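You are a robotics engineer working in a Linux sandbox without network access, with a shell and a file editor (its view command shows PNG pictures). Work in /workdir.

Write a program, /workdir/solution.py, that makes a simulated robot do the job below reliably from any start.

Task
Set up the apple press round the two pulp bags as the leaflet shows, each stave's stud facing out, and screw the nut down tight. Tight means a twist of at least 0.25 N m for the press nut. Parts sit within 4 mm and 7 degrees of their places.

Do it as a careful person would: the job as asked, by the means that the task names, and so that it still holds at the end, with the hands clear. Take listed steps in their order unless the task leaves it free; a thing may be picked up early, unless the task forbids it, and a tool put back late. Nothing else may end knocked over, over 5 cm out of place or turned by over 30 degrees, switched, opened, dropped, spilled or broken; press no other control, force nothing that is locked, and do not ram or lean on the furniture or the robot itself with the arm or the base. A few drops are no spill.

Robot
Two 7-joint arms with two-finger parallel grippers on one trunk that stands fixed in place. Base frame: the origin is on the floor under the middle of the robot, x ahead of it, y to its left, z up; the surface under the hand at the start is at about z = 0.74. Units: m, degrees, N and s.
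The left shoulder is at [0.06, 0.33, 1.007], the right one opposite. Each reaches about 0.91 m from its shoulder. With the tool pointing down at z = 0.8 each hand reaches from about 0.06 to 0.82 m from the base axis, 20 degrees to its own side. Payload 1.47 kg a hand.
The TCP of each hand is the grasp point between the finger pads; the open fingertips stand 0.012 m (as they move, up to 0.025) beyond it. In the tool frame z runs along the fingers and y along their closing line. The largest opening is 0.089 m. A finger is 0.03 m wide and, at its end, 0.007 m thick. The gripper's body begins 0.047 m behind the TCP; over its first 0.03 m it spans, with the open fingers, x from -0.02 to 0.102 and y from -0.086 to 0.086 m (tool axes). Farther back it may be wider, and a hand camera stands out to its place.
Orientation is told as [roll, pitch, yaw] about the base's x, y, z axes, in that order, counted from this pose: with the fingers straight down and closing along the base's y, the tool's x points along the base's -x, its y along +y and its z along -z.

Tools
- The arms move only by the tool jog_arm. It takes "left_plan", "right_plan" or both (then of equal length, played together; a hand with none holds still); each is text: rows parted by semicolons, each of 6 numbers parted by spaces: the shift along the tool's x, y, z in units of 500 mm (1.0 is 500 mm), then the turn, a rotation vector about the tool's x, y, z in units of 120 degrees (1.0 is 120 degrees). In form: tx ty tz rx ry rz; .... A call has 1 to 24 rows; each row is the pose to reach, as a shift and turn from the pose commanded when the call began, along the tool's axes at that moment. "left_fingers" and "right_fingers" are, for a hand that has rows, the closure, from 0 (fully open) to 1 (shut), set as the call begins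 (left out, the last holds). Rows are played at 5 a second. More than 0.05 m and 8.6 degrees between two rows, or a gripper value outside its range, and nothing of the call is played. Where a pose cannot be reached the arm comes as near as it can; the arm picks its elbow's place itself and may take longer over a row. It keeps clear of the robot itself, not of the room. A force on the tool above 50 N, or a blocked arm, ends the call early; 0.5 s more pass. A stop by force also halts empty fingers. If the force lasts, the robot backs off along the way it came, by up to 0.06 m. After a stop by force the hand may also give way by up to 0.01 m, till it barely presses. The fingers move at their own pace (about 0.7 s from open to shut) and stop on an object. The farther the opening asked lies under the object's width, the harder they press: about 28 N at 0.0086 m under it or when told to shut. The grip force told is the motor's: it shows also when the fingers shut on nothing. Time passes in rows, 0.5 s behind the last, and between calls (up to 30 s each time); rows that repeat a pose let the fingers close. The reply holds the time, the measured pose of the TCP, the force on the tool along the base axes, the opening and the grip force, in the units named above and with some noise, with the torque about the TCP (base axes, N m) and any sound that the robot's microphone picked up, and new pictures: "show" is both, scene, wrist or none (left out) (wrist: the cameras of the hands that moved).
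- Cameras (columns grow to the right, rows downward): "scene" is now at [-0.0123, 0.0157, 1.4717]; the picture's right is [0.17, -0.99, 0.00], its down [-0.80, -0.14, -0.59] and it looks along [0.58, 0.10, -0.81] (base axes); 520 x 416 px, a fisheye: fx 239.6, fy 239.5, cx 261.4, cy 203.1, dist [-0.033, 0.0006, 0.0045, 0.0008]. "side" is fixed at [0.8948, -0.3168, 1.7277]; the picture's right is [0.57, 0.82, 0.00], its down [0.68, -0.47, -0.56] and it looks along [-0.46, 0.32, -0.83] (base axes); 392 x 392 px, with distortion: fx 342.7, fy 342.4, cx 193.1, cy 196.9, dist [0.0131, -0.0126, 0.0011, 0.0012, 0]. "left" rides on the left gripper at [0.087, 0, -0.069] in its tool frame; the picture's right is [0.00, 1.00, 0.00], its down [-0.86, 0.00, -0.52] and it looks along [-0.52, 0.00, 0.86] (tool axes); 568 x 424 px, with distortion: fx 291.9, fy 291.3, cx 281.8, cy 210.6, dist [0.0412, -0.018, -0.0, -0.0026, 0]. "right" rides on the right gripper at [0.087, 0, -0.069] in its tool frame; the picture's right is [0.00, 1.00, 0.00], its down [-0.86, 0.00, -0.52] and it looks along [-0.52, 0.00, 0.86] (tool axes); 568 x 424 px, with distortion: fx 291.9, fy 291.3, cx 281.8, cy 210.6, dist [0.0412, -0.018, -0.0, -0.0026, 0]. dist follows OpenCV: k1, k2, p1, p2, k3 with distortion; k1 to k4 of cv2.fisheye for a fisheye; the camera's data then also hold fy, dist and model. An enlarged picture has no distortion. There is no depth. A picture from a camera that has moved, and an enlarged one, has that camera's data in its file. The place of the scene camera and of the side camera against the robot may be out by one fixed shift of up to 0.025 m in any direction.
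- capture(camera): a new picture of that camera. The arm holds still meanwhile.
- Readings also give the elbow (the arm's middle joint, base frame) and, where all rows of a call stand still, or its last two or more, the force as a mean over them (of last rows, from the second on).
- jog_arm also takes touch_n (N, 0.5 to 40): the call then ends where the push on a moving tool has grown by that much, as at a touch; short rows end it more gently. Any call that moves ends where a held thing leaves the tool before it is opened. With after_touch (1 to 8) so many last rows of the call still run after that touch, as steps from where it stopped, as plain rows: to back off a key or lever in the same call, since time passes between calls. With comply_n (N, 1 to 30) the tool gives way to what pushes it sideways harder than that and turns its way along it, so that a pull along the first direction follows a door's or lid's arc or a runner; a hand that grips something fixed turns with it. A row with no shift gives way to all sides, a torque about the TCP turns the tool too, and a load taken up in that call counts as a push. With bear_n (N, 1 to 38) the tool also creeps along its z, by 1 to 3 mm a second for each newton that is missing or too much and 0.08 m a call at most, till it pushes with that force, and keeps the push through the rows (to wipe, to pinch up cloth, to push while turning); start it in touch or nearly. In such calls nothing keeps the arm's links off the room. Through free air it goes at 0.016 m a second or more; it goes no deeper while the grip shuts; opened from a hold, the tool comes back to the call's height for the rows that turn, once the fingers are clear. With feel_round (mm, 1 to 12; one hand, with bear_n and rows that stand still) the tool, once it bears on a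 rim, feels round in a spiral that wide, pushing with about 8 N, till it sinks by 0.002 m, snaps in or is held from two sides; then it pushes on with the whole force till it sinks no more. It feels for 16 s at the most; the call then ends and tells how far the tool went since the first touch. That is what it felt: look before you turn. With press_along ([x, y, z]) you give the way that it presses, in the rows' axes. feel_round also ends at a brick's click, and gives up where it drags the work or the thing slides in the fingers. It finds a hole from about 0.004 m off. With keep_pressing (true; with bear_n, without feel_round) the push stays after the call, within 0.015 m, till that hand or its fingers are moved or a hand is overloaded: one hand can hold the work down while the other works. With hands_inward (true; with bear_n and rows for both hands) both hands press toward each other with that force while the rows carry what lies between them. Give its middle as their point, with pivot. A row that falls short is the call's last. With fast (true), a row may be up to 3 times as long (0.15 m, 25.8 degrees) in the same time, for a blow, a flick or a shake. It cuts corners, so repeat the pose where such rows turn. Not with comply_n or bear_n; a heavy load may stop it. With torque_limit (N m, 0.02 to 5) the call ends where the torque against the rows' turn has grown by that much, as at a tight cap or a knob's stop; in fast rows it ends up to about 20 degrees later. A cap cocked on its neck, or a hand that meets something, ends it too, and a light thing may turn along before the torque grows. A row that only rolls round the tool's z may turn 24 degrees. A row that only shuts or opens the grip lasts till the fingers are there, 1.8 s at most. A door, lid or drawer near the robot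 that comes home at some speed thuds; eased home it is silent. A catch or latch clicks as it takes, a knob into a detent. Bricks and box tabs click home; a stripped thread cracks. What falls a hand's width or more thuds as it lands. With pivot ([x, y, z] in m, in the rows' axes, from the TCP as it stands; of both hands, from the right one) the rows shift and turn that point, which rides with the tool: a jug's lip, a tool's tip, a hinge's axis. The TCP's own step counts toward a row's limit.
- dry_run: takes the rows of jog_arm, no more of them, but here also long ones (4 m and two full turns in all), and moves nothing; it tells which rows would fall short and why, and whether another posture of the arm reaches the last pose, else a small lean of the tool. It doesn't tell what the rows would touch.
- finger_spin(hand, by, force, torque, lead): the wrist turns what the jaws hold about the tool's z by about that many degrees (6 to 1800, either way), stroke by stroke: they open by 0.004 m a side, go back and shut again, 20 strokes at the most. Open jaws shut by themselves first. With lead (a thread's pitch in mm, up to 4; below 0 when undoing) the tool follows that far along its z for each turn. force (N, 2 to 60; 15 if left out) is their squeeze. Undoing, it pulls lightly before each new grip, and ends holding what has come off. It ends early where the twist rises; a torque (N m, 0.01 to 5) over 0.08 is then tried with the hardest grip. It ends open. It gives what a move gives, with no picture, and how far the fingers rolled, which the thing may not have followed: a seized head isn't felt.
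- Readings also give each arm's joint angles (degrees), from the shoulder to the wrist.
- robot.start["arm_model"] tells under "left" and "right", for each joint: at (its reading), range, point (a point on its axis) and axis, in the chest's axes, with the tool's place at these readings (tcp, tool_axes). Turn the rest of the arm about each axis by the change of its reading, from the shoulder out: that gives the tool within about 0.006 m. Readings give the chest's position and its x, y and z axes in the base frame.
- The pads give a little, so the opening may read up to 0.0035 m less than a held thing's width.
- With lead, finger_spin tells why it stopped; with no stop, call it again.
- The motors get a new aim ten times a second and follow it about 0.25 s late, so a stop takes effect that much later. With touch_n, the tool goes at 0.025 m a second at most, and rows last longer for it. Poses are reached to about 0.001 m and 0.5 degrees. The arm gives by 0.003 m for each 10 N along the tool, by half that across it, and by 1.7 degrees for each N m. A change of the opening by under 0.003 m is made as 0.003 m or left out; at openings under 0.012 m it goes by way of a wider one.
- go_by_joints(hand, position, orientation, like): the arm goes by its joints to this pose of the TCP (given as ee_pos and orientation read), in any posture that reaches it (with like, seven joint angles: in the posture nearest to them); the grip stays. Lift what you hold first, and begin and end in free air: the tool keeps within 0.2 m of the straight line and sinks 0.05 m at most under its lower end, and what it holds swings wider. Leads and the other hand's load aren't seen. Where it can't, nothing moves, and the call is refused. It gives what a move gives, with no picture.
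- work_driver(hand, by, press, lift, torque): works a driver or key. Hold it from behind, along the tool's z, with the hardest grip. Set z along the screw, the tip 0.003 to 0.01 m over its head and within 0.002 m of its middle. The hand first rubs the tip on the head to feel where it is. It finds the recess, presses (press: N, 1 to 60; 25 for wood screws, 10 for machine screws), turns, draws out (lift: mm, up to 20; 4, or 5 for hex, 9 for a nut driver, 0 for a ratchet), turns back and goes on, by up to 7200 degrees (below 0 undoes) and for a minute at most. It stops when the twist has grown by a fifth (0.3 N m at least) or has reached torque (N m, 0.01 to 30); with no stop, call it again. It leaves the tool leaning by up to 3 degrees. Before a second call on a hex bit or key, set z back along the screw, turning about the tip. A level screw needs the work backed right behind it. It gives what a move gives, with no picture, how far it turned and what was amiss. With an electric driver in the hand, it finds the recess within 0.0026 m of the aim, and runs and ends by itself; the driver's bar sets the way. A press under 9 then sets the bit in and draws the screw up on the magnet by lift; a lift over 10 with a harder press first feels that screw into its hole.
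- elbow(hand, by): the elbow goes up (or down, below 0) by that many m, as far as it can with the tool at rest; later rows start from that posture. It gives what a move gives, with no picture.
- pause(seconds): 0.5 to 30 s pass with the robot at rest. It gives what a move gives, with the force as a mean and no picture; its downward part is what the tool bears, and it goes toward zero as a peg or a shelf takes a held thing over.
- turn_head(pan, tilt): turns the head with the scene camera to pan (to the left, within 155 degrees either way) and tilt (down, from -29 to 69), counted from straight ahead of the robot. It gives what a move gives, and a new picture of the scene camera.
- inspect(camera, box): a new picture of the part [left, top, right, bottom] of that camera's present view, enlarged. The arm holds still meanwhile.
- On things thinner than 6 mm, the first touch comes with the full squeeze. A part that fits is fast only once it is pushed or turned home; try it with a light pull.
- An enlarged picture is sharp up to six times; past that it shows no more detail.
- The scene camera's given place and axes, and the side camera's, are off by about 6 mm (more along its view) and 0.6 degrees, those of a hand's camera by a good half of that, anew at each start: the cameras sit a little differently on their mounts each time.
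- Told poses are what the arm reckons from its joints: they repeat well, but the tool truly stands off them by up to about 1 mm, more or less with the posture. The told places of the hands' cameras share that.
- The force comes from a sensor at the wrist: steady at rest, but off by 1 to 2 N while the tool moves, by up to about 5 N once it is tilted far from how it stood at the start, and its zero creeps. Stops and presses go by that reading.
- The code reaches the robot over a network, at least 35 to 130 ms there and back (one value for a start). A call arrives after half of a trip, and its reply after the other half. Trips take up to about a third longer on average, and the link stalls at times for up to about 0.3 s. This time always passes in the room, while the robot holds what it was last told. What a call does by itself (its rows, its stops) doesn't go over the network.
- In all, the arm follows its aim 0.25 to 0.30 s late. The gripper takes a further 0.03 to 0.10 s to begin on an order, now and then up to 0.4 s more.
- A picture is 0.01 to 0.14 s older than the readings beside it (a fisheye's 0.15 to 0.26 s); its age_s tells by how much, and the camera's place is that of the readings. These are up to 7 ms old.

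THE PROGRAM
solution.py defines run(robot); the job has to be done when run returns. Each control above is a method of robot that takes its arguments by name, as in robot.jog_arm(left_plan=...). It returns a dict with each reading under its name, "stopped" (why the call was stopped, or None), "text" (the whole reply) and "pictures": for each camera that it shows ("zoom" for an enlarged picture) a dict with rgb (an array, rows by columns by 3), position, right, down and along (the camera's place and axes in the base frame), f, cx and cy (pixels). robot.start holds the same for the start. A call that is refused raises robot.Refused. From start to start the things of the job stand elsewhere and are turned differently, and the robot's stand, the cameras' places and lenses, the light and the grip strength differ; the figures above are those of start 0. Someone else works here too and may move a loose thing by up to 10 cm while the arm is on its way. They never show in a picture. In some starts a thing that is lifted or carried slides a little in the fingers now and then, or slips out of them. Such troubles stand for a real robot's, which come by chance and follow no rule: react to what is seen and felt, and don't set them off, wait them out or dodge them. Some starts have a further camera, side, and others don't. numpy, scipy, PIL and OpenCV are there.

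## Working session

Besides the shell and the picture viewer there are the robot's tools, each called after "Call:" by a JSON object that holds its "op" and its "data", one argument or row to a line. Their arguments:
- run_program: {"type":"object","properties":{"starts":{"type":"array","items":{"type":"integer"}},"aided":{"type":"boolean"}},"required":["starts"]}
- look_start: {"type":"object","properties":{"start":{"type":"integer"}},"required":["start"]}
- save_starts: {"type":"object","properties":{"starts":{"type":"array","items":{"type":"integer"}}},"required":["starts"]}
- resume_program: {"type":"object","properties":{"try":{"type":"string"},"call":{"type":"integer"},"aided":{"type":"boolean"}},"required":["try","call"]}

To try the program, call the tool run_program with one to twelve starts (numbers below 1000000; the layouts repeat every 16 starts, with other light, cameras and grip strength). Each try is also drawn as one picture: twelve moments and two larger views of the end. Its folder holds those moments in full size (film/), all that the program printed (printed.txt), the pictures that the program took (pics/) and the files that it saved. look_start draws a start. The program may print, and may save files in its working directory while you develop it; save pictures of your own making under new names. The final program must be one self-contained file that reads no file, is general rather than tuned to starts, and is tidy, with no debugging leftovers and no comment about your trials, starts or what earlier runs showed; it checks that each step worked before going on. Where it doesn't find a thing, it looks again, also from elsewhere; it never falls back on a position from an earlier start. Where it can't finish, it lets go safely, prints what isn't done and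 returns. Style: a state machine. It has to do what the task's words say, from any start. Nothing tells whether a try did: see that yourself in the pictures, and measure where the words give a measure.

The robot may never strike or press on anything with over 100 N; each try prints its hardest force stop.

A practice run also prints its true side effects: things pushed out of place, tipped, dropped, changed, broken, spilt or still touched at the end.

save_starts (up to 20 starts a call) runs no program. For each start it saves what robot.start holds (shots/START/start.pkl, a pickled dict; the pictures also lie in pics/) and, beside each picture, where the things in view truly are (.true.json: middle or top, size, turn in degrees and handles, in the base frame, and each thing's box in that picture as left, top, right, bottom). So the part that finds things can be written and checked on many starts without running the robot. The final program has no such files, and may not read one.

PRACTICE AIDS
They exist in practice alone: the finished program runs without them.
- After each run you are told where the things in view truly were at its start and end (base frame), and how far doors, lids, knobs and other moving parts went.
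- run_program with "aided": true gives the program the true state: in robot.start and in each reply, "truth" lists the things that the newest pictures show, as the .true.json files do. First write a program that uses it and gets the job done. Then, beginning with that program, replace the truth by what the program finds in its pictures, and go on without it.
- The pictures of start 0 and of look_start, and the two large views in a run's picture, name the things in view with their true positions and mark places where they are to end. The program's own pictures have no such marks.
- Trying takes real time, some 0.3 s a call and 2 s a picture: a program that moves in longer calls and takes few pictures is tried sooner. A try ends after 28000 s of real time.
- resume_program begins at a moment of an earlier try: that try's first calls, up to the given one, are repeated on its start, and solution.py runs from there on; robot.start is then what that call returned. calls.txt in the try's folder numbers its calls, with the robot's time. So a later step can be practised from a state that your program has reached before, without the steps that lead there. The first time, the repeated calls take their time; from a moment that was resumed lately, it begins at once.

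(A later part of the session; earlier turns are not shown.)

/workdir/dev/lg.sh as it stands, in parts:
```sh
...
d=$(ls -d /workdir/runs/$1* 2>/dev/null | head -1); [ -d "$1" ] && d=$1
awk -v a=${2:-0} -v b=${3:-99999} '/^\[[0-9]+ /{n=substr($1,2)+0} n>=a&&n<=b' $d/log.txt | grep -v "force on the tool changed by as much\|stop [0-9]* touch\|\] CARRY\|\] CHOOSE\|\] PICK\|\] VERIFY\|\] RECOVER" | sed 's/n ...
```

Call:
{"op": "run_program", "data": {
  "starts": [216,217,218,219,220,221,222,223,209,226,230,213],
  "aided": true
}}

```text
start 216: the program ran to its end; ended at 1408 s after 588 calls; force stops 0; side effects: none; picture: runs/034_start216/film.png
truly, at the start (base frame, m): pulp bag middle [0.42, 0.226, 0.784], turned 90.0 degrees; half plate middle [0.465, 0.406, 0.761], turned 131.0 degrees; pulp bag middle [0.42, 0.144, 0.784], turned -90.0 degrees; half plate middle [0.426, -0.529, 0.761], turned 175.0 degrees; stave middle [0.617, 0.376, 0.746], turned 67.0 degrees; stave middle [0.361, 0.373, 0.746], turned 33.0 degrees; stave middle [0.336, 0.243, 0.751], turned 17.0 degrees; stave middle [0.394, 0.082, 0.746], turned -100.0 degrees; stave middle [0.361, 0.295, 0.751], turned 45.0 degrees; stave middle [0.617, -0.447, 0.764], turned -104.0 degrees; stave middle [0.555, -0.522, 0.746], turned 8.0 degrees; stave middle [0.641, -0.207, 0.746], turned 37.0 degrees; stave middle [0.443, -0.386, 0.748], turned 63.0 degrees; stave middle [0.724, -0.416, 0.746], turned 142.0 degrees; press hoop middle [0.402, -0.264, 0.748], turned 3.0 degrees; bridge block middle [0.345, 0.01, 0.752], turned -90.0 degrees
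truly, at the end (base frame, m): pulp bag middle [0.536, -0.02, 0.816], turned 91.0 degrees; half plate middle [0.536, -0.019, 0.877], turned 90.0 degrees; pulp bag middle [0.533, -0.082, 0.816], turned -90.0 degrees; half plate middle [0.536, -0.081, 0.877], turned -90.0 degrees; stave middle [0.573, -0.103, 0.832], turned 36.0 degrees; stave middle [0.597, -0.029, 0.832], turned 108.0 degrees; stave middle [0.472, -0.07, 0.832], turned -72.0 degrees; stave middle [0.597, -0.07, 0.832], turned 72.0 degrees; stave middle [0.534, -0.115, 0.832], turned 0.0 degrees; stave middle [0.473, -0.03, 0.832], turned -108.0 degrees; stave middle [0.496, 0.003, 0.832], turned -144.0 degrees; stave middle [0.497, -0.103, 0.832], turned -36.0 degrees; stave middle [0.573, 0.003, 0.832], turned 144.0 degrees; stave middle [0.534, 0.016, 0.832], turned 179.0 degrees; press hoop middle [0.535, -0.05, 0.87], turned 90.0 degrees; bridge block middle [0.535, -0.049, 0.91], turned -90.0 degrees
SEAT: the stave stopped 19 mm over its seat
The press is set up and the nut is tight.

start 217: the program ran to its end; ended at 1153 s after 573 calls; force stops 0; side effects: none; picture: runs/034_start217/film.png
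truly, at the start (base frame, m): pulp bag middle [0.429, 0.265, 0.784], turned 94.0 degrees; half plate middle [0.448, 0.443, 0.761], turned -4.0 degrees; pulp bag middle [0.436, 0.184, 0.784], turned -86.0 degrees; half plate middle [0.392, -0.563, 0.761], turned -49.0 degrees; stave middle [0.648, 0.367, 0.746], turned 81.0 degrees; stave middle [0.668, 0.32, 0.747], turned -82.0 degrees; stave middle [0.319, 0.129, 0.746], turned 176.0 degrees; stave middle [0.382, 0.394, 0.746], turned -118.0 degrees; stave middle [0.531, 0.09, 0.746], turned -5.0 degrees; stave middle [0.308, -0.106, 0.752], turned 65.0 degrees; stave middle [0.308, -0.261, 0.752], turned -83.0 degrees; stave middle [0.657, -0.401, 0.749], turned 76.0 degrees; stave middle [0.425, -0.437, 0.746], turned -80.0 degrees; stave middle [0.553, -0.511, 0.746], turned 144.0 degrees; press hoop middle [0.429, -0.277, 0.748], turned 9.0 degrees; bridge block middle [0.34, 0.053, 0.752], turned -176.0 degrees
truly, at the end (base frame, m): pulp bag middle [0.536, -0.02, 0.816], turned 91.0 degrees; half plate middle [0.535, -0.082, 0.877], turned -90.0 degrees; pulp bag middle [0.534, -0.081, 0.816], turned -90.0 degrees; half plate middle [0.536, -0.018, 0.877], turned 90.0 degrees; stave middle [0.535, -0.115, 0.832], turned 0.0 degrees; stave middle [0.573, -0.103, 0.832], turned 36.0 degrees; stave middle [0.574, 0.003, 0.832], turned 144.0 degrees; stave middle [0.597, -0.03, 0.832], turned 108.0 degrees; stave middle [0.598, -0.071, 0.832], turned 72.0 degrees; stave middle [0.473, -0.03, 0.832], turned -108.0 degrees; stave middle [0.496, -0.103, 0.832], turned -36.0 degrees; stave middle [0.497, 0.003, 0.832], turned -144.0 degrees; stave middle [0.535, 0.016, 0.832], turned 180.0 degrees; stave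 middle [0.473, -0.07, 0.832], turned -72.0 degrees; press hoop middle [0.536, -0.05, 0.87], turned 90.0 degrees; bridge block middle [0.536, -0.049, 0.91], turned 90.0 degrees
CHOOSE: no washer is in sight
The press is set up and the nut is tight.

start 218: the program ran to its end; ended at 1213 s after 616 calls; force stops 0; side effects: none; picture: runs/034_start218/film.png
truly, at the start (base frame, m): pulp bag middle [0.37, 0.376, 0.784], turned 90.0 degrees; half plate middle [0.373, 0.615, 0.761], turned 113.0 degrees; pulp bag middle [0.37, 0.294, 0.784], turned -90.0 degrees; half plate middle [0.437, -0.329, 0.761], turned -86.0 degrees; stave middle [0.439, 0.239, 0.746], turned -81.0 degrees; stave middle [0.485, 0.469, 0.747], turned 145.0 degrees; stave middle [0.402, 0.541, 0.746], turned -4.0 degrees; stave middle [0.291, 0.483, 0.746], turned -8.0 degrees; stave middle [0.609, 0.241, 0.746], turned 16.0 degrees; stave middle [0.317, -0.03, 0.746], turned 21.0 degrees; stave middle [0.415, -0.405, 0.746], turned 118.0 degrees; stave middle [0.636, -0.287, 0.746], turned 26.0 degrees; stave middle [0.492, -0.385, 0.746], turned -30.0 degrees; stave middle [0.585, -0.152, 0.746], turned -2.0 degrees; press hoop middle [0.382, -0.164, 0.748], turned 88.0 degrees; bridge block middle [0.297, 0.165, 0.752], turned -66.0 degrees
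truly, at the end (base frame, m): pulp bag middle [0.486, 0.13, 0.816], turned 91.0 degrees; half plate middle [0.486, 0.13, 0.877], turned 90.0 degrees; pulp bag middle [0.487, 0.07, 0.816], turned -91.0 degrees; half plate middle [0.486, 0.069, 0.877], turned -90.0 degrees; stave middle [0.547, 0.08, 0.832], turned 72.0 degrees; stave middle [0.523, 0.153, 0.832], turned 144.0 degrees; stave middle [0.447, 0.046, 0.832], turned -36.0 degrees; stave middle [0.485, 0.035, 0.832], turned 0.0 degrees; stave middle [0.423, 0.12, 0.832], turned -108.0 degrees; stave middle [0.485, 0.165, 0.832], turned -180.0 degrees; stave middle [0.547, 0.12, 0.832], turned 108.0 degrees; stave middle [0.423, 0.079, 0.832], turned -72.0 degrees; stave middle [0.447, 0.153, 0.832], turned -144.0 degrees; stave middle [0.524, 0.047, 0.832], turned 37.0 degrees; press hoop middle [0.484, 0.1, 0.87], turned 90.0 degrees; bridge block middle [0.485, 0.1, 0.91], turned -90.0 degrees
INSPECT: the stave left the right hand
SEAT: the half plate stopped 31 mm over its seat
The press is set up and the nut is tight.

start 219: the program ran to its end; ended at 1850 s after 1033 calls; force stops 0; side effects: none; picture: runs/034_start219/film.png
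truly, at the start (base frame, m): pulp bag middle [0.383, 0.302, 0.784], turned 84.0 degrees; half plate middle [0.54, 0.482, 0.761], turned -5.0 degrees; pulp bag middle [0.375, 0.221, 0.784], turned -96.0 degrees; half plate middle [0.48, -0.476, 0.761], turned -174.0 degrees; stave middle [0.381, 0.448, 0.746], turned -153.0 degrees; stave middle [0.403, 0.489, 0.746], turned 21.0 degrees; stave middle [0.631, 0.402, 0.748], turned 23.0 degrees; stave middle [0.525, 0.149, 0.746], turned -24.0 degrees; stave middle [0.641, 0.285, 0.746], turned -14.0 degrees; stave middle [0.639, -0.193, 0.747], turned -13.0 degrees; stave middle [0.655, -0.42, 0.746], turned -25.0 degrees; stave middle [0.384, -0.46, 0.746], turned 56.0 degrees; stave middle [0.389, -0.527, 0.746], turned 71.0 degrees; stave middle [0.669, -0.254, 0.746], turned 170.0 degrees; press hoop middle [0.427, -0.242, 0.748], turned 12.0 degrees; bridge block middle [0.33, 0.086, 0.752], turned -33.0 degrees
truly, at the end (base frame, m): pulp bag middle [0.536, 0.029, 0.816], turned 91.0 degrees; half plate middle [0.536, 0.033, 0.877], turned 90.0 degrees; pulp bag middle [0.535, -0.03, 0.816], turned -91.0 degrees; half plate middle [0.534, -0.031, 0.877], turned -90.0 degrees; stave middle [0.597, -0.02, 0.832], turned 73.0 degrees; stave middle [0.573, -0.053, 0.832], turned 36.0 degrees; stave middle [0.536, -0.066, 0.832], turned 1.0 degrees; stave middle [0.573, 0.052, 0.832], turned 143.0 degrees; stave middle [0.473, -0.021, 0.832], turned -72.0 degrees; stave middle [0.497, -0.053, 0.832], turned -36.0 degrees; stave middle [0.597, 0.02, 0.832], turned 108.0 degrees; stave middle [0.535, 0.065, 0.832], turned 179.0 degrees; stave middle [0.496, 0.053, 0.832], turned -144.0 degrees; stave middle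 [0.473, 0.02, 0.832], turned -108.0 degrees; press hoop middle [0.534, -0.001, 0.87], turned 90.0 degrees; bridge block middle [0.536, 0.0, 0.91], turned -90.0 degrees
LINE_UP: the stave has slid too far in the fingers
SEAT: the right arm fell short
SEAT: the stave stopped -2 mm over its seat
CHECK_NUT: the nut is stiff before it is down
LOOK: the nut is not where it was
LOOK: the nut is not where it was
LOOK: the nut is not where it was
LOOK: the nut is not where it was
LOOK: the nut is not where it was
LOOK: the nut is not where it was
LOOK: the nut is not where it was
LOOK: the nut is not where it was
LOOK: the nut is not where it was
LOOK: the nut is not where it was
LOOK: the nut is not where it was
LOOK: the nut is not where it was
LOOK: the nut is not where it was
LOOK: the nut is not where it was
LOOK: the nut is not where it was
LOOK: the nut is not where it was
LOOK: the nut is not where it was
LOOK: the nut is not where it was
Not done: nut not tight.

start 220: the program ran to its end; ended at 1365 s after 573 calls; force stops 0; side effects: none; picture: runs/034_start220/film.png
truly, at the start (base frame, m): pulp bag middle [0.39, 0.289, 0.784], turned 89.0 degrees; half plate middle [0.35, 0.485, 0.761], turned 26.0 degrees; pulp bag middle [0.388, 0.208, 0.784], turned -91.0 degrees; half plate middle [0.335, -0.458, 0.761], turned -56.0 degrees; stave middle [0.5, 0.364, 0.746], turned 173.0 degrees; stave middle [0.585, 0.435, 0.746], turned 54.0 degrees; stave middle [0.494, 0.247, 0.754], turned 142.0 degrees; stave middle [0.498, 0.139, 0.777], turned 171.0 degrees; stave middle [0.3, 0.309, 0.749], turned -25.0 degrees; stave middle [0.602, -0.296, 0.746], turned 161.0 degrees; stave middle [0.558, -0.139, 0.768], turned 93.0 degrees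; stave middle [0.465, -0.466, 0.746], turned -170.0 degrees; stave middle [0.529, -0.381, 0.796], turned 179.0 degrees; stave middle [0.618, -0.164, 0.748], turned 165.0 degrees; press hoop middle [0.353, -0.263, 0.748], turned 0.0 degrees; bridge block middle [0.262, 0.063, 0.752], turned -90.0 degrees
truly, at the end (base frame, m): pulp bag middle [0.485, 0.03, 0.816], turned 91.0 degrees; half plate middle [0.485, -0.032, 0.877], turned -90.0 degrees; pulp bag middle [0.487, -0.029, 0.816], turned -92.0 degrees; half plate middle [0.486, 0.032, 0.877], turned 90.0 degrees; stave middle [0.423, 0.02, 0.832], turned -108.0 degrees; stave middle [0.523, -0.053, 0.832], turned 36.0 degrees; stave middle [0.485, 0.065, 0.832], turned 180.0 degrees; stave middle [0.422, -0.02, 0.832], turned -72.0 degrees; stave middle [0.548, -0.02, 0.832], turned 72.0 degrees; stave middle [0.447, 0.053, 0.832], turned -144.0 degrees; stave middle [0.446, -0.053, 0.832], turned -37.0 degrees; stave middle [0.523, 0.053, 0.832], turned 144.0 degrees; stave middle [0.548, 0.02, 0.832], turned 108.0 degrees; stave middle [0.485, -0.065, 0.832], turned 0.0 degrees; press hoop middle [0.485, -0.001, 0.87], turned 90.0 degrees; bridge block middle [0.485, 0.0, 0.91], turned -90.0 degrees
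PICK: the right hand missed the stave
The press is set up and the nut is tight.

start 221: the program ran to its end; ended at 1352 s after 550 calls; force stops 0; side effects: none; picture: runs/034_start221/film.png
truly, at the start (base frame, m): pulp bag middle [0.395, 0.294, 0.784], turned 77.0 degrees; half plate middle [0.346, 0.463, 0.761], turned 77.0 degrees; pulp bag middle [0.376, 0.214, 0.784], turned -103.0 degrees; half plate middle [0.446, -0.491, 0.761], turned 11.0 degrees; stave middle [0.6, 0.454, 0.746], turned 44.0 degrees; stave middle [0.641, 0.439, 0.796], turned -45.0 degrees; stave middle [0.621, 0.022, 0.746], turned -28.0 degrees; stave middle [0.615, 0.336, 0.746], turned 177.0 degrees; stave middle [0.29, 0.016, 0.746], turned -110.0 degrees; stave middle [0.614, -0.314, 0.746], turned -176.0 degrees; stave middle [0.329, -0.345, 0.746], turned -38.0 degrees; stave middle [0.609, -0.15, 0.746], turned -17.0 degrees; stave middle [0.604, -0.453, 0.748], turned 15.0 degrees; stave middle [0.396, -0.338, 0.752], turned -24.0 degrees; press hoop middle [0.39, -0.229, 0.748], turned -6.0 degrees; bridge block middle [0.28, 0.094, 0.752], turned 90.0 degrees
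truly, at the end (base frame, m): pulp bag middle [0.486, 0.03, 0.816], turned 91.0 degrees; half plate middle [0.485, -0.032, 0.877], turned -90.0 degrees; pulp bag middle [0.486, -0.031, 0.816], turned -91.0 degrees; half plate middle [0.486, 0.032, 0.877], turned 90.0 degrees; stave middle [0.547, -0.021, 0.832], turned 72.0 degrees; stave middle [0.523, 0.053, 0.832], turned 144.0 degrees; stave middle [0.447, -0.053, 0.832], turned -36.0 degrees; stave middle [0.523, -0.054, 0.832], turned 36.0 degrees; stave middle [0.486, -0.065, 0.832], turned 0.0 degrees; stave middle [0.446, 0.052, 0.832], turned -144.0 degrees; stave middle [0.423, 0.02, 0.832], turned -109.0 degrees; stave middle [0.547, 0.02, 0.832], turned 108.0 degrees; stave middle [0.423, -0.02, 0.832], turned -72.0 degrees; stave middle [0.485, 0.065, 0.832], turned 180.0 degrees; press hoop middle [0.485, -0.001, 0.87], turned 89.0 degrees; bridge block middle [0.485, 0.0, 0.91], turned 90.0 degrees
PICK: the left hand missed the half plate
The press is set up and the nut is tight.

start 222: the program did not end by itself; ended at 66 s after 45 calls; force stops 0; side effects: none; picture: runs/034_start222/film.png
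truly, at the start (base frame, m): pulp bag middle [0.37, 0.276, 0.784], turned 90.0 degrees; half plate middle [0.334, 0.468, 0.761], turned 163.0 degrees; pulp bag middle [0.37, 0.194, 0.784], turned -90.0 degrees; half plate middle [0.386, -0.415, 0.761], turned 126.0 degrees; stave middle [0.276, 0.187, 0.746], turned 168.0 degrees; stave middle [0.457, 0.327, 0.746], turned -5.0 degrees; stave middle [0.57, 0.471, 0.746], turned -2.0 degrees; stave middle [0.659, 0.341, 0.748], turned -118.0 degrees; stave middle [0.501, 0.462, 0.746], turned -29.0 degrees; stave middle [0.505, -0.135, 0.746], turned 115.0 degrees; stave middle [0.251, -0.229, 0.746], turned -175.0 degrees; stave middle [0.586, -0.09, 0.746], turned 170.0 degrees; stave middle [0.617, -0.359, 0.746], turned -124.0 degrees; stave middle [0.55, -0.438, 0.746], turned 123.0 degrees; press hoop middle [0.385, -0.235, 0.748], turned 0.0 degrees; bridge block middle [0.286, 0.021, 0.752], turned 53.0 degrees
truly, at the end (base frame, m): pulp bag middle [0.37, 0.276, 0.784], turned 90.0 degrees; half plate middle [0.334, 0.468, 0.761], turned 163.0 degrees; pulp bag middle [0.37, 0.194, 0.784], turned -90.0 degrees; half plate middle [0.386, -0.415, 0.761], turned 126.0 degrees; stave middle [0.276, 0.187, 0.746], turned 168.0 degrees; stave middle [0.457, 0.327, 0.746], turned -5.0 degrees; stave middle [0.57, 0.471, 0.746], turned -2.0 degrees; stave middle [0.659, 0.341, 0.748], turned -118.0 degrees; stave middle [0.501, 0.462, 0.746], turned -29.0 degrees; stave middle [0.505, -0.135, 0.746], turned 115.0 degrees; stave middle [0.251, -0.229, 0.746], turned -175.0 degrees; stave middle [0.586, -0.09, 0.746], turned 170.0 degrees; stave middle [0.617, -0.359, 0.746], turned -124.0 degrees; stave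 middle [0.55, -0.438, 0.746], turned 123.0 degrees; press hoop middle [0.385, -0.235, 0.748], turned 0.0 degrees; bridge block middle [0.286, 0.021, 0.752], turned 53.0 degrees

start 223: the program ran to its end; ended at 1365 s after 628 calls; force stops 1, the hardest at 50 N; side effects: none; picture: runs/034_start223/film.png
truly, at the start (base frame, m): pulp bag middle [0.472, 0.213, 0.784], turned 85.0 degrees; half plate middle [0.508, 0.381, 0.761], turned 12.0 degrees; pulp bag middle [0.465, 0.132, 0.784], turned -95.0 degrees; half plate middle [0.456, -0.541, 0.761], turned -144.0 degrees; stave middle [0.367, 0.16, 0.749], turned -162.0 degrees; stave middle [0.631, 0.342, 0.746], turned -125.0 degrees; stave middle [0.413, 0.337, 0.746], turned 148.0 degrees; stave middle [0.34, 0.103, 0.745], turned 58.0 degrees; stave middle [0.715, -0.139, 0.746], turned -12.0 degrees; stave middle [0.425, -0.187, 0.746], turned 155.0 degrees; stave middle [0.54, -0.478, 0.746], turned -39.0 degrees; stave middle [0.544, -0.4, 0.748], turned 106.0 degrees; stave middle [0.689, -0.413, 0.748], turned 16.0 degrees; stave middle [0.595, -0.368, 0.796], turned -20.0 degrees; press hoop middle [0.442, -0.328, 0.748], turned -24.0 degrees; bridge block middle [0.378, 0.005, 0.752], turned -95.0 degrees
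truly, at the end (base frame, m): pulp bag middle [0.582, -0.021, 0.816], turned 90.0 degrees; half plate middle [0.585, -0.021, 0.877], turned 89.0 degrees; pulp bag middle [0.583, -0.081, 0.816], turned -89.0 degrees; half plate middle [0.585, -0.081, 0.877], turned -90.0 degrees; stave middle [0.647, -0.07, 0.832], turned 71.0 degrees; stave middle [0.547, -0.103, 0.832], turned -35.0 degrees; stave middle [0.647, -0.03, 0.832], turned 108.0 degrees; stave middle [0.523, -0.03, 0.832], turned -108.0 degrees; stave middle [0.523, -0.07, 0.832], turned -73.0 degrees; stave middle [0.547, 0.003, 0.832], turned -144.0 degrees; stave middle [0.586, 0.015, 0.832], turned 180.0 degrees; stave middle [0.585, -0.113, 0.832], turned 0.0 degrees; stave middle [0.622, -0.102, 0.832], turned 35.0 degrees; stave middle [0.623, 0.003, 0.832], turned 144.0 degrees; press hoop middle [0.585, -0.048, 0.801], turned 90.0 degrees; bridge block middle [0.584, -0.051, 0.91], turned -90.0 degrees
PICK: the left hand missed the stave
HAND_OVER: the stave cannot be made out in the right hand
HAND_OVER: the stave cannot be made out in the right hand
SEAT: the half plate stopped 31 mm over its seat
SEAT: the half plate stopped 30 mm over its seat
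SEAT: the half plate stopped 29 mm over its seat
SEAT: the half plate stopped 28 mm over its seat
The press is set up and the nut is tight.

start 209: the program ran to its end; ended at 1127 s after 542 calls; force stops 0; side effects: none; picture: runs/034_start209/film.png
truly, at the start (base frame, m): pulp bag middle [0.412, 0.179, 0.784], turned 91.0 degrees; half plate middle [0.463, 0.322, 0.761], turned 53.0 degrees; pulp bag middle [0.413, 0.097, 0.784], turned -89.0 degrees; half plate middle [0.343, -0.463, 0.761], turned 67.0 degrees; stave middle [0.651, 0.045, 0.746], turned 136.0 degrees; stave middle [0.321, 0.063, 0.752], turned -47.0 degrees; stave middle [0.671, 0.148, 0.746], turned -69.0 degrees; stave middle [0.402, 0.034, 0.746], turned 88.0 degrees; stave middle [0.631, 0.307, 0.748], turned 39.0 degrees; stave middle [0.457, -0.481, 0.746], turned 123.0 degrees; stave middle [0.68, -0.289, 0.746], turned -162.0 degrees; stave middle [0.657, -0.462, 0.746], turned -155.0 degrees; stave middle [0.674, -0.382, 0.796], turned 135.0 degrees; stave middle [0.599, -0.524, 0.746], turned 99.0 degrees; press hoop middle [0.435, -0.335, 0.748], turned 0.0 degrees; bridge block middle [0.325, -0.027, 0.752], turned 95.0 degrees
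truly, at the end (base frame, m): pulp bag middle [0.533, -0.07, 0.816], turned 90.0 degrees; half plate middle [0.535, -0.132, 0.877], turned -90.0 degrees; pulp bag middle [0.534, -0.13, 0.816], turned -89.0 degrees; half plate middle [0.535, -0.068, 0.877], turned 90.0 degrees; stave middle [0.535, -0.035, 0.832], turned 180.0 degrees; stave middle [0.496, -0.153, 0.832], turned -36.0 degrees; stave middle [0.597, -0.08, 0.832], turned 108.0 degrees; stave middle [0.574, -0.153, 0.832], turned 36.0 degrees; stave middle [0.535, -0.165, 0.832], turned 0.0 degrees; stave middle [0.496, -0.047, 0.832], turned -144.0 degrees; stave middle [0.473, -0.08, 0.832], turned -109.0 degrees; stave middle [0.473, -0.12, 0.832], turned -72.0 degrees; stave middle [0.573, -0.047, 0.832], turned 143.0 degrees; stave middle [0.597, -0.12, 0.832], turned 72.0 degrees; press hoop middle [0.535, -0.101, 0.87], turned 90.0 degrees; bridge block middle [0.536, -0.1, 0.91], turned 90.0 degrees
PICK: the left hand missed the stave
The press is set up and the nut is tight.

start 226: the program ran to its end; ended at 1156 s after 600 calls; force stops 0; side effects: none; picture: runs/034_start226/film.png
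truly, at the start (base frame, m): pulp bag middle [0.37, 0.276, 0.784], turned 90.0 degrees; half plate middle [0.441, 0.439, 0.761], turned 47.0 degrees; pulp bag middle [0.37, 0.194, 0.784], turned -90.0 degrees; half plate middle [0.359, -0.445, 0.761], turned -83.0 degrees; stave middle [0.453, 0.162, 0.746], turned -1.0 degrees; stave middle [0.609, 0.145, 0.751], turned -119.0 degrees; stave middle [0.581, 0.253, 0.746], turned -1.0 degrees; stave middle [0.521, 0.489, 0.746], turned 83.0 degrees; stave middle [0.484, 0.297, 0.746], turned -13.0 degrees; stave middle [0.404, -0.399, 0.748], turned 99.0 degrees; stave middle [0.368, -0.517, 0.746], turned 44.0 degrees; stave middle [0.327, -0.331, 0.746], turned -107.0 degrees; stave middle [0.619, -0.088, 0.746], turned -146.0 degrees; stave middle [0.62, -0.196, 0.746], turned -8.0 degrees; press hoop middle [0.369, -0.228, 0.748], turned 3.0 degrees; bridge block middle [0.311, 0.056, 0.752], turned -78.0 degrees
truly, at the end (base frame, m): pulp bag middle [0.486, 0.029, 0.816], turned 91.0 degrees; half plate middle [0.486, -0.032, 0.877], turned -90.0 degrees; pulp bag middle [0.486, -0.028, 0.816], turned -93.0 degrees; half plate middle [0.486, 0.032, 0.877], turned 90.0 degrees; stave middle [0.524, -0.052, 0.832], turned 36.0 degrees; stave middle [0.446, 0.053, 0.832], turned -144.0 degrees; stave middle [0.547, -0.02, 0.832], turned 72.0 degrees; stave middle [0.524, 0.052, 0.832], turned 144.0 degrees; stave middle [0.446, -0.053, 0.832], turned -36.0 degrees; stave middle [0.485, -0.066, 0.832], turned 0.0 degrees; stave middle [0.547, 0.02, 0.832], turned 108.0 degrees; stave middle [0.422, -0.02, 0.832], turned -72.0 degrees; stave middle [0.423, 0.02, 0.832], turned -108.0 degrees; stave middle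 [0.485, 0.065, 0.832], turned 180.0 degrees; press hoop middle [0.485, -0.001, 0.87], turned 90.0 degrees; bridge block middle [0.486, 0.0, 0.91], turned -90.0 degrees
HAND_OVER: the right arm was stopped (stopped in row 5 (left hand): the arm was blocked (arm near the other arm); the commanded pose is now the measured one)
LINE_UP: the washer left the left hand
The press is set up and the nut is tight.

start 230: the program ran to its end; ended at 1103 s after 541 calls; force stops 0; side effects: none; picture: runs/034_start230/film.png
truly, at the start (base frame, m): pulp bag middle [0.42, 0.376, 0.784], turned 90.0 degrees; half plate middle [0.418, 0.563, 0.761], turned -166.0 degrees; pulp bag middle [0.42, 0.294, 0.784], turned -90.0 degrees; half plate middle [0.412, -0.337, 0.761], turned -18.0 degrees; stave middle [0.554, 0.546, 0.746], turned 131.0 degrees; stave middle [0.654, 0.527, 0.746], turned -153.0 degrees; stave middle [0.682, 0.435, 0.746], turned 82.0 degrees; stave middle [0.487, 0.23, 0.746], turned 138.0 degrees; stave middle [0.652, 0.361, 0.746], turned -27.0 degrees; stave middle [0.508, -0.375, 0.746], turned -137.0 degrees; stave middle [0.687, -0.242, 0.746], turned 179.0 degrees; stave middle [0.424, -0.042, 0.754], turned -179.0 degrees; stave middle [0.639, -0.074, 0.746], turned 18.0 degrees; stave middle [0.379, -0.239, 0.746], turned 59.0 degrees; press hoop middle [0.435, -0.135, 0.748], turned 0.0 degrees; bridge block middle [0.325, 0.149, 0.752], turned -147.0 degrees
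truly, at the end (base frame, m): pulp bag middle [0.534, 0.13, 0.816], turned 91.0 degrees; half plate middle [0.535, 0.13, 0.877], turned 90.0 degrees; pulp bag middle [0.536, 0.069, 0.816], turned -91.0 degrees; half plate middle [0.535, 0.068, 0.877], turned -90.0 degrees; stave middle [0.535, 0.165, 0.832], turned -180.0 degrees; stave middle [0.473, 0.121, 0.832], turned -108.0 degrees; stave middle [0.497, 0.047, 0.832], turned -36.0 degrees; stave middle [0.597, 0.08, 0.832], turned 72.0 degrees; stave middle [0.497, 0.153, 0.832], turned -144.0 degrees; stave middle [0.574, 0.153, 0.832], turned 144.0 degrees; stave middle [0.473, 0.08, 0.832], turned -72.0 degrees; stave middle [0.597, 0.121, 0.832], turned 108.0 degrees; stave middle [0.573, 0.047, 0.832], turned 36.0 degrees; stave middle [0.536, 0.035, 0.832], turned 0.0 degrees; press hoop middle [0.535, 0.101, 0.87], turned -90.0 degrees; bridge block middle [0.535, 0.1, 0.91], turned -90.0 degrees
The press is set up and the nut is tight.

start 213: the program did not end by itself; ended at 64 s after 46 calls; force stops 0; side effects: none; picture: runs/034_start213/film.png
truly, at the start (base frame, m): pulp bag middle [0.37, 0.376, 0.784], turned 90.0 degrees; half plate middle [0.351, 0.566, 0.761], turned -85.0 degrees; pulp bag middle [0.37, 0.294, 0.784], turned -90.0 degrees; half plate middle [0.382, -0.378, 0.761], turned 162.0 degrees; stave middle [0.475, 0.46, 0.746], turned 153.0 degrees; stave middle [0.48, 0.396, 0.747], turned 154.0 degrees; stave middle [0.608, 0.453, 0.746], turned 168.0 degrees; stave middle [0.569, 0.228, 0.746], turned 154.0 degrees; stave middle [0.292, 0.514, 0.746], turned -111.0 degrees; stave middle [0.491, -0.363, 0.746], turned 1.0 degrees; stave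 middle [0.319, 0.059, 0.746], turned -82.0 degrees; stave middle [0.308, 0.004, 0.796], turned -59.0 degrees; stave middle [0.374, -0.272, 0.746], turned -91.0 degrees; stave middle [0.632, -0.052, 0.746], turned -107.0 degrees; press hoop middle [0.402, -0.138, 0.748], turned -89.0 degrees; bridge block middle [0.265, 0.174, 0.752], turned 96.0 degrees
truly, at the end (base frame, m): pulp bag middle [0.37, 0.376, 0.784], turned 90.0 degrees; half plate middle [0.351, 0.566, 0.761], turned -85.0 degrees; pulp bag middle [0.37, 0.294, 0.784], turned -90.0 degrees; half plate middle [0.382, -0.378, 0.761], turned 162.0 degrees; stave middle [0.475, 0.46, 0.746], turned 153.0 degrees; stave middle [0.48, 0.396, 0.747], turned 154.0 degrees; stave middle [0.608, 0.453, 0.746], turned 168.0 degrees; stave middle [0.569, 0.228, 0.746], turned 154.0 degrees; stave middle [0.292, 0.514, 0.746], turned -111.0 degrees; stave middle [0.491, -0.363, 0.746], turned 1.0 degrees; stave middle [0.319, 0.059, 0.746], turned -82.0 degrees; stave middle [0.308, 0.004, 0.796], turned -59.0 degrees; stave middle [0.374, -0.272, 0.746], turned -91.0 degrees; stave middle [0.632, -0.052, 0.746], turned -107.0 degrees; press hoop middle [0.402, -0.138, 0.748], turned -89.0 degrees; bridge block middle [0.265, 0.174, 0.752], turned 96.0 degrees
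```

```bash
cd /workdir; for s in 222 213; do ls runs/034_start$s; cat runs/034_start$s/printed.txt | tail -5; cat runs/034_start$s/log.txt | cut -c1-200; done; free -m; cat /sys/fs/cgroup/memory.max /sys/fs/cgroup/memory.events /sys/fs/cgroup/memory.peak 2>/dev/null; cat tmp/stress.out | cut -c1-220
```

```text
calls.txt
film
film.png
log.txt
pics
printed.txt
solution.py
[0 t=0 cpu=1] FIND_PRESS 
[7 t=12 cpu=2] CALIBRATE 
   calibrate 0.92 [485.19  -0.01 739.81] -0.045 [-3.   2.4  0.1 -0.2  0.1 -0.2] [-2.   0.5  2.9 -0.2 -0.4  0.4]
calls.txt
film
film.png
log.txt
pics
printed.txt
solution.py
[0 t=0 cpu=1] FIND_PRESS 
[6 t=10 cpu=2] CALIBRATE 
   REFUSED go_by_joints it found no way there; nothing moved
   calibrate 0.851 [484.79 100.25 739.9 ] 0.018 [ 2.2 -2.   1.  -0.3  0.1  0. ] [ 0.7 -1.9 -3.2 -0.3  0.4 -0.1]
               total        used        free      shared  buff/cache   available
Mem:            3984         369        3568          13         274        3615
Swap:              0           0           0
033_start208 bag {'pick': 12} 19
033_start208 stave {'pick': 12} 11
033_start208 hoop {'pick': 12} 11
033_start208 half plate {'pick': 12} 6
033_start208 bridge {'pick': 12} 14
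033_start208 washer {'pick': 12} 9
033_start208 nut {'pick': 12} 4
033_start211 bag {'pick': 12} 13
033_start211 stave {'pick': 11, 'drag': 1} 48
033_start211 hoop {'pick': 12} 11
033_start211 half plate {'pick': 12} 41
033_start211 bridge {'pick': 12} 9
  NONE 033_start211 520 washer [384. -54. 744.] -38 gap 15 press base {'l:room': 18, 'r:room': 18}
  NONE 033_start211 520 washer [350. -35. 744.] 19 gap 27 press base {'l:links': 10, 'l:room': 8, 'r:links': 10, 'r:room': 8}
  NONE 033_start211 520 washer [ 368. -144.  744.] 13 gap 20 press base {'l:room': 18, 'r:room': 18}
  NONE 033_start211 520 washer [384. -80. 744.] -16 gap 20 press base {'l:room': 18, 'r:room': 18}
  NONE 033_start211 520 washer [400. -81. 744.] 20 gap 15 press base {'l:room': 18, 'r:room': 18}
033_start211 washer {'NONE': 5, 'drag': 1, 'pick': 5, 'neigh': 1} 73
  NONE 033_start211 537 nut [ 357. -122.  752.] 63 gap 4 press base {'l:room': 4, 'r:room': 4}
033_start211 nut {'NONE': 1, 'drag': 4, 'pick': 7} 37
033_start212 bag {'pick': 12} 281
033_start212 stave {'pick': 12} 19
033_start212 hoop {'pick': 12} 24
033_start212 half plate {'pick': 12} 20
033_start212 bridge {'pick': 12} 7
  NONE 033_start212 525 washer [365.  14. 744.] 21 gap 19 press base {'l:room': 18, 'r:room': 18}
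  NONE 033_start212 525 washer [359. -14. 744.] -15 gap 19 press base {'l:room': 18, 'r:room': 18}
  NONE 033_start212 525 washer [358. -45. 744.] -33 gap 19 press base {'l:room': 16, 'l:links': 2, 'r:room': 16, 'r:links': 2}
  NONE 033_start212 525 washer [364.   3. 744.] 36 gap 19 press base {'l:room': 18, 'r:room': 18}
  NONE 033_start212 525 washer [372.  25. 744.] -12 gap 19 press base {'l:room': 18, 'r:room': 18}
  NONE 033_start212 525 washer [366. -20. 744.] -13 gap 19 press base {'l:room': 18, 'r:room': 18}
  NONE 033_start212 525 washer [378. -31. 744.] -7 gap 19 press base {'l:room': 18, 'r:room': 18}
  NONE 033_start212 525 washer [392. -12. 744.] -5 gap 19 press base {'l:room': 18, 'r:room': 18}
033_start212 washer {'NONE': 8, 'pick': 4} 28
  NONE 033_start212 542 nut [386. -95. 752.] 46 gap 19 press base {'l:room': 3, 'l:links': 1, 'r:room': 3, 'r:links': 1}
  NONE 033_start212 542 nut [370. -53. 752.] 57 gap 6 press base {'l:room': 4, 'r:room': 4}
033_start212 nut {'drag': 5, 'pick': 5, 'NONE': 2} 7
033_start214 bag {'pick': 12} 78
  NONE 033_start214 345 stave [535. 164. 746.] 56 gap 11 press base {'l:room': 168, 'r:room': 168}
  NONE 033_start214 345 stave [547. 189. 746.] 19 gap 8 press base {'l:room': 168, 'r:room': 168}
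  NONE 033_start214 345 stave [529. 183. 746.] 41 gap 3 press base {'l:room': 168, 'r:room': 168}
  NONE 033_start214 345 stave [555. 164. 746.] 55 gap 11 press base {'l:room': 168, 'r:room': 168}
  NONE 033_start214 345 stave [512. 160. 746.] 64 gap 5 press base {'l:room': 168, 'r:room': 168}
033_start214 stave {'NONE': 5, 'pick': 3, 'aside': 2, 'neigh': 1, 'drag': 1} 155
033_start214 hoop {'pick': 12} 17
033_start214 half plate {'pick': 12} 12
033_start214 bridge {'pick': 12} 10
  NONE 033_start214 622 washer [411.  74. 744.] -7 gap 20 press base {'l:room': 18, 'r:room': 18}
  NONE 033_start214 622 washer [397.  72. 744.] -2 gap 21 press base {'l:room': 16, 'l:links': 2, 'r:room': 16, 'r:links': 2}
033_start214 washer {'pick': 10, 'NONE': 2} 14
033_start214 nut {'pick': 11, 'drag': 1} 12
033_start215 bag {'pick': 12} 19
033_start215 stave {'pick': 12} 45
033_start215 hoop {'pick': 12} 12
033_start215 half plate {'pick': 12} 3
  NONE 033_start215 440 bridge [416. -17. 752.] -7 gap 5 press base {'l:room': 30, 'r:room': 30}
033_start215 bridge {'pick': 10, 'drag': 1, 'NONE': 1} 6
  NONE 033_start215 458 washer [393. -62. 744.] 10 gap 21 press base {'l:room': 16, 'l:links': 2, 'r:room': 16, 'r:links': 2}
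  NONE 033_start215 458 washer [397. -32. 744.] 26 gap 20 press base {'l:room': 16, 'l:links': 2, 'r:room': 16, 'r:links': 2}
  NONE 033_start215 458 washer [403. -57. 744.] 20 gap 20 press base {'l:room': 18, 'r:room': 18}
  NONE 033_start215 458 washer [399.  -9. 744.] -3 gap 21 press base {'l:room': 16, 'l:links': 2, 'r:room': 16, 'r:links': 2}
033_start215 washer {'NONE': 4, 'pick': 8} 19
  NONE 033_start215 475 nut [397. -77. 752.] -61 gap 5 press base {'l:room': 3, 'l:links': 1, 'r:room': 3, 'r:links': 1}
  NONE 033_start215 475 nut [ 425. -120.  752.] -59 gap 4 press base {'l:room': 3, 'l:links': 1, 'r:room': 3, 'r:links': 1}
  NONE 033_start215 475 nut [400. -78. 752.] -60 gap 5 press base {'l:room': 3, 'l:links': 1, 'r:room': 3, 'r:links': 1}
033_start215 nut {'NONE': 3, 'pick': 8, 'drag': 1} 10
```

```bash
cd /workdir; grep -n "LINE_UP.*hoop" -A95 runs/034_start223/log.txt | grep -v "force on the tool\|CARRY\|RECOVER" | sed 's/np.float64//g; s/  */ /g; s/\[ /[/g' | cut -c1-190
```

```text
327:[407 t=971 cpu=293] LINE_UP Placing r hoop at [442 -329 867] tip [585 39 888] z [0. -0. -1.] opening 0.028 seat 0
328- load hoop q 0.762 c 0.0 n 104.0 [0.3 -4.4 -22.5 -15.2 -0. 0.1]
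329- press press base q 0.825 c 0.0 n 288.0 [-0.1 0.6 0.1 -0. 0. 0. ]
330- press press base q 0.827 c 0.0 n 257.0 [-0. 0.9 0.2 -0. -0. 0.2]
331- load hoop q 0.812 c 0.0 n 229.0 [-0. 0.3 -1.6 -0.5 -0. 0.6]
332-[414 t=981 cpu=294] SEAT 
333- feel False [-0.7 -0.5 0.2 0. 0.2 0.2] [-0.2 0.6 -2.8 0.2 -0.03 0.03]
334- settle [0.65 0.61 7.95] [0. 0.1 -2.6 0.24 -0.01 0. ] [585. -50. 876.] 2 0000005550 r 63.96
335- settle [0.11 -0.57 7.09] [0. 0.2 -2.9 0.22 -0. -0.01] [585. -51. 875.] 1 0000005550 r 63.96
336- settle [0.17 0.27 6.12] [0.1 0.2 -2.8 0.23 0.01 0. ] [585. -50. 874.] 1 0000005550 r 63.96
337- settle [-0.37 -0.3 4.61] [0.3 0.2 -2.6 0.24 0.04 -0.02] [584. -50. 872.] 2 0000005550 r 63.96
338- settle [0.17 0.34 4.12] [0.2 0.2 -2.5 0.24 0.02 -0.01] [585. -50. 872.] 1 0000005550 r 63.96
339- settle [-0.57 -0.38 3.05] [0.1 0.2 -2.8 0.22 0.01 0. ] [584. -51. 871.] 2 0000005550 r 63.93
340- settle [0.03 -0.03 2.92] [0.1 -0.1 -2.2 0.21 -0.01 -0.01] [585. -50. 870.] 2 0000015550 r 63.93
341- settle [0.68 0.52 2.49] [0.1 -0.3 -1.1 0.06 -0.11 -0.02] [585. -50. 870.] 1 0000025551 r 63.90
342- settle [0.6 0.52 2.39] [-0.1 -0.2 -0.3 0.03 -0.05 -0.03] [585. -50. 870.] 1 0000025551 r 63.90
343-[428 t=1005 cpu=294] VERIFY 
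344- seated hoop False q 0.329 c 0.0 n 170.0 [-0.5 1.1 0.1 0.6 0.1 0.2]
345- seated hoop True q 0.558 c 0.0 n 564.0 [-0.4 1. -1.5 -0.7 1.2 -0.7]
346-[433 t=1009 cpu=295] CHOOSE 
347-[433 t=1009 cpu=296] LOOK Pick l half plate at [509 382 760] tip [19 0 49] z [-0.01 -0. -1. ] opening 0.077 way 2
348- refit half plate True q 0.802 c 0.988 n 175.0 [-0.7 -0.3 -0.1 0. 0.1 0.1]
349-[437 t=1018 cpu=297] PICK 
350- ease [-0.5 0.3 0.2 0.2 -0.1 0.1] [0.1 0. -0.2]
351- grip 68.0 [0.2 0.2 -0.1] [0.3 1.3 -0.3]
353-[441 t=1026 cpu=297] LINE_UP Placing l half plate at [508 382 880] tip [585 -70 905] z [0. -0. -1.] opening 0.078 seat 1
354- load half plate q 0.747 c 0.0 n 188.0 [-0. -0.2 -0.2 0.1 0.1 -0.2]
355- press press base q 0.876 c 0.0 n 228.0 [-0. 0.4 0.1 -0. -0. 0.1]
356-[445 t=1033 cpu=298] SEAT 
358- feel True [0.1 -0.7 -36.3 0.2 0.1 0.2] [-0.1 0.1 0. -0.01 -0.01 0. ]
359- wipe [-0.1 0.1 2.7] [-0.06 0.03 0. ] [-10.63 -40.82 80.75]
360- SETBACK the half plate stopped 31 mm over its seat
363-[453 t=1047 cpu=298] LINE_UP Placing l half plate at [574 -87 1005] tip [585 -32 905] z [-0. 0. -1.] opening 0.078 seat 0
364- load half plate q 0.717 c 0.0 n 189.0 [0.6 -0.1 -1. 0.1 -2. 0.2]
365- press press base q 0.874 c 0.0 n 228.0 [-0. 0.2 0.1 -0. -0. 0. ]
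366-[456 t=1054 cpu=299] SEAT 
368- feel True [-0.5 0. -4.6 -0.1 0.1 0.2] [0.2 -0.2 -0.1 0.04 -0.02 0. ]
369-[460 t=1062 cpu=299] VERIFY 
370- seated half plate True q 0.8 c 0.0 n 161.0 [-0.9 0.1 -0.2 0.3 1.2 -0.5]
371-[461 t=1062 cpu=299] CHOOSE 
372-[461 t=1062 cpu=299] LOOK Pick r half plate at [456 -542 761] tip [19 0 49] z [0. 0. -1.] opening 0.077 way 2
373- refit half plate True q 0.81 c 0.883 n 201.0 [0.6 -0.1 -1.2 -0. 0.1 0.1]
374-[465 t=1071 cpu=300] PICK 
375- ease [-0.3 0.1 -0.3 0. 0.1 -0. ] [0.1 0.8 0.3]
376- grip 68.0 [-0.1 0.8 0.3] [-0.2 -0.5 0.1]
378-[469 t=1080 cpu=300] LINE_UP Placing r half plate at [455 -542 880] tip [585 -70 905] z [-0. 0. -1.] opening 0.078 seat 1
379- load half plate q 0.765 c 0.0 n 179.0 [0.5 -0.1 -0.3 -0.1 0.6 0.1]
380- press press base q 0.687 c 0.0 n 35.0 [0.1 -0.1 -0. 0. 0. 0. ]
381-[472 t=1084 cpu=300] SEAT 
383- feel True [-0.2 0.8 -35.2 -0.2 -0.3 -0.4] [0.1 0.6 0.1 -0.05 -0.02 0. ]
384- wipe [0.3 0.5 2.5] [-0.07 -0.09 0.02] [36.05 -45.79 79.45]
385- SETBACK the half plate stopped 30 mm over its seat
388-[479 t=1096 cpu=301] LINE_UP Placing r half plate at [589 -86 1008] tip [585 -69 905] z [0. -0.01 -1. ] opening 0.078 seat 1
389- load half plate q 0.75 c 0.0 n 178.0 [0.2 -0.1 0.2 0.4 0.5 0.1]
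390- press press base q 0.554 c 0.0 n 41.0 [-0.7 -0.4 -0. 0. 0. 0. ]
391-[482 t=1100 cpu=301] SEAT 
393- feel True [-0.2 0.5 -34. 0.3 -0.2 0.1] [-0.1 0.8 -0.3 -0.07 -0.03 0.01]
394- wipe [0. 0.3 1.8] [-0.08 -0.05 0. ] [28.73 -62.33 78.15]
395- SETBACK the half plate stopped 29 mm over its seat
398-[489 t=1112 cpu=301] LINE_UP Placing r half plate at [587 -86 1008] tip [586 -69 905] z [-0. -0.01 -1. ] opening 0.078 seat 1
399- load half plate q 0.767 c 0.0 n 178.0 [2.5 -0.1 -1.9 -0.2 -4.8 0. ]
400- press press base q 0.679 c 0.0 n 43.0 [-0.2 -0.4 -0.1 -0. 0. 0. ]
401-[492 t=1115 cpu=302] SEAT 
403- feel True [1.8 0.5 -33.1 -0.1 -0.4 -0. ] [0. 0.9 -0.3 -0.1 -0.02 0. ]
404- wipe [-0.1 0.1 0. ] [-0.03 -0.02 0. ] [20.8 -47.5 76.9]
405- SETBACK the half plate stopped 28 mm over its seat
408-[499 t=1127 cpu=302] LINE_UP Placing r half plate at [587 -88 1007] tip [585 -69 905] z [-0. 0.03 -1. ] opening 0.078 seat 1
409- load half plate q 0.773 c 0.0 n 175.0 [2.7 -0.1 -2.2 -0.4 -5.7 -0.1]
410- press press base q 0.58 c 0.0 n 57.0 [-0. -0.3 -0.1 -0. 0. -0. ]
411-[502 t=1131 cpu=303] SEAT 
413- feel True [0.4 0. -4.5 -0.2 0.4 -0.1] [0.1 0.7 1.2 -0.08 0.08 0.01]
414-[506 t=1139 cpu=303] VERIFY 
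415- seated half plate True q 0.761 c 0.0 n 179.0 [-0. 0.2 -0.1 -0. 0.4 0.1]
416-[507 t=1139 cpu=303] CHOOSE 
417-[507 t=1139 cpu=303] LOOK Pick r bridge at [378 5 752] tip [0 0 31] z [-0. -0. -1.] opening 0.049 way 2
418- refit bridge True q 0.928 c 0.968 n 121.0 [0.1 -0.7 -0.2 0. 0. -0. ]
419-[512 t=1145 cpu=303] PICK 
420- ease [0.1 0.2 0.2 0.1 0.1 -0. ] [-0.1 0.9 0.1]
421- grip 40.0 [0. 0.9 0.2] [-0.1 -0.2 0. ]
```

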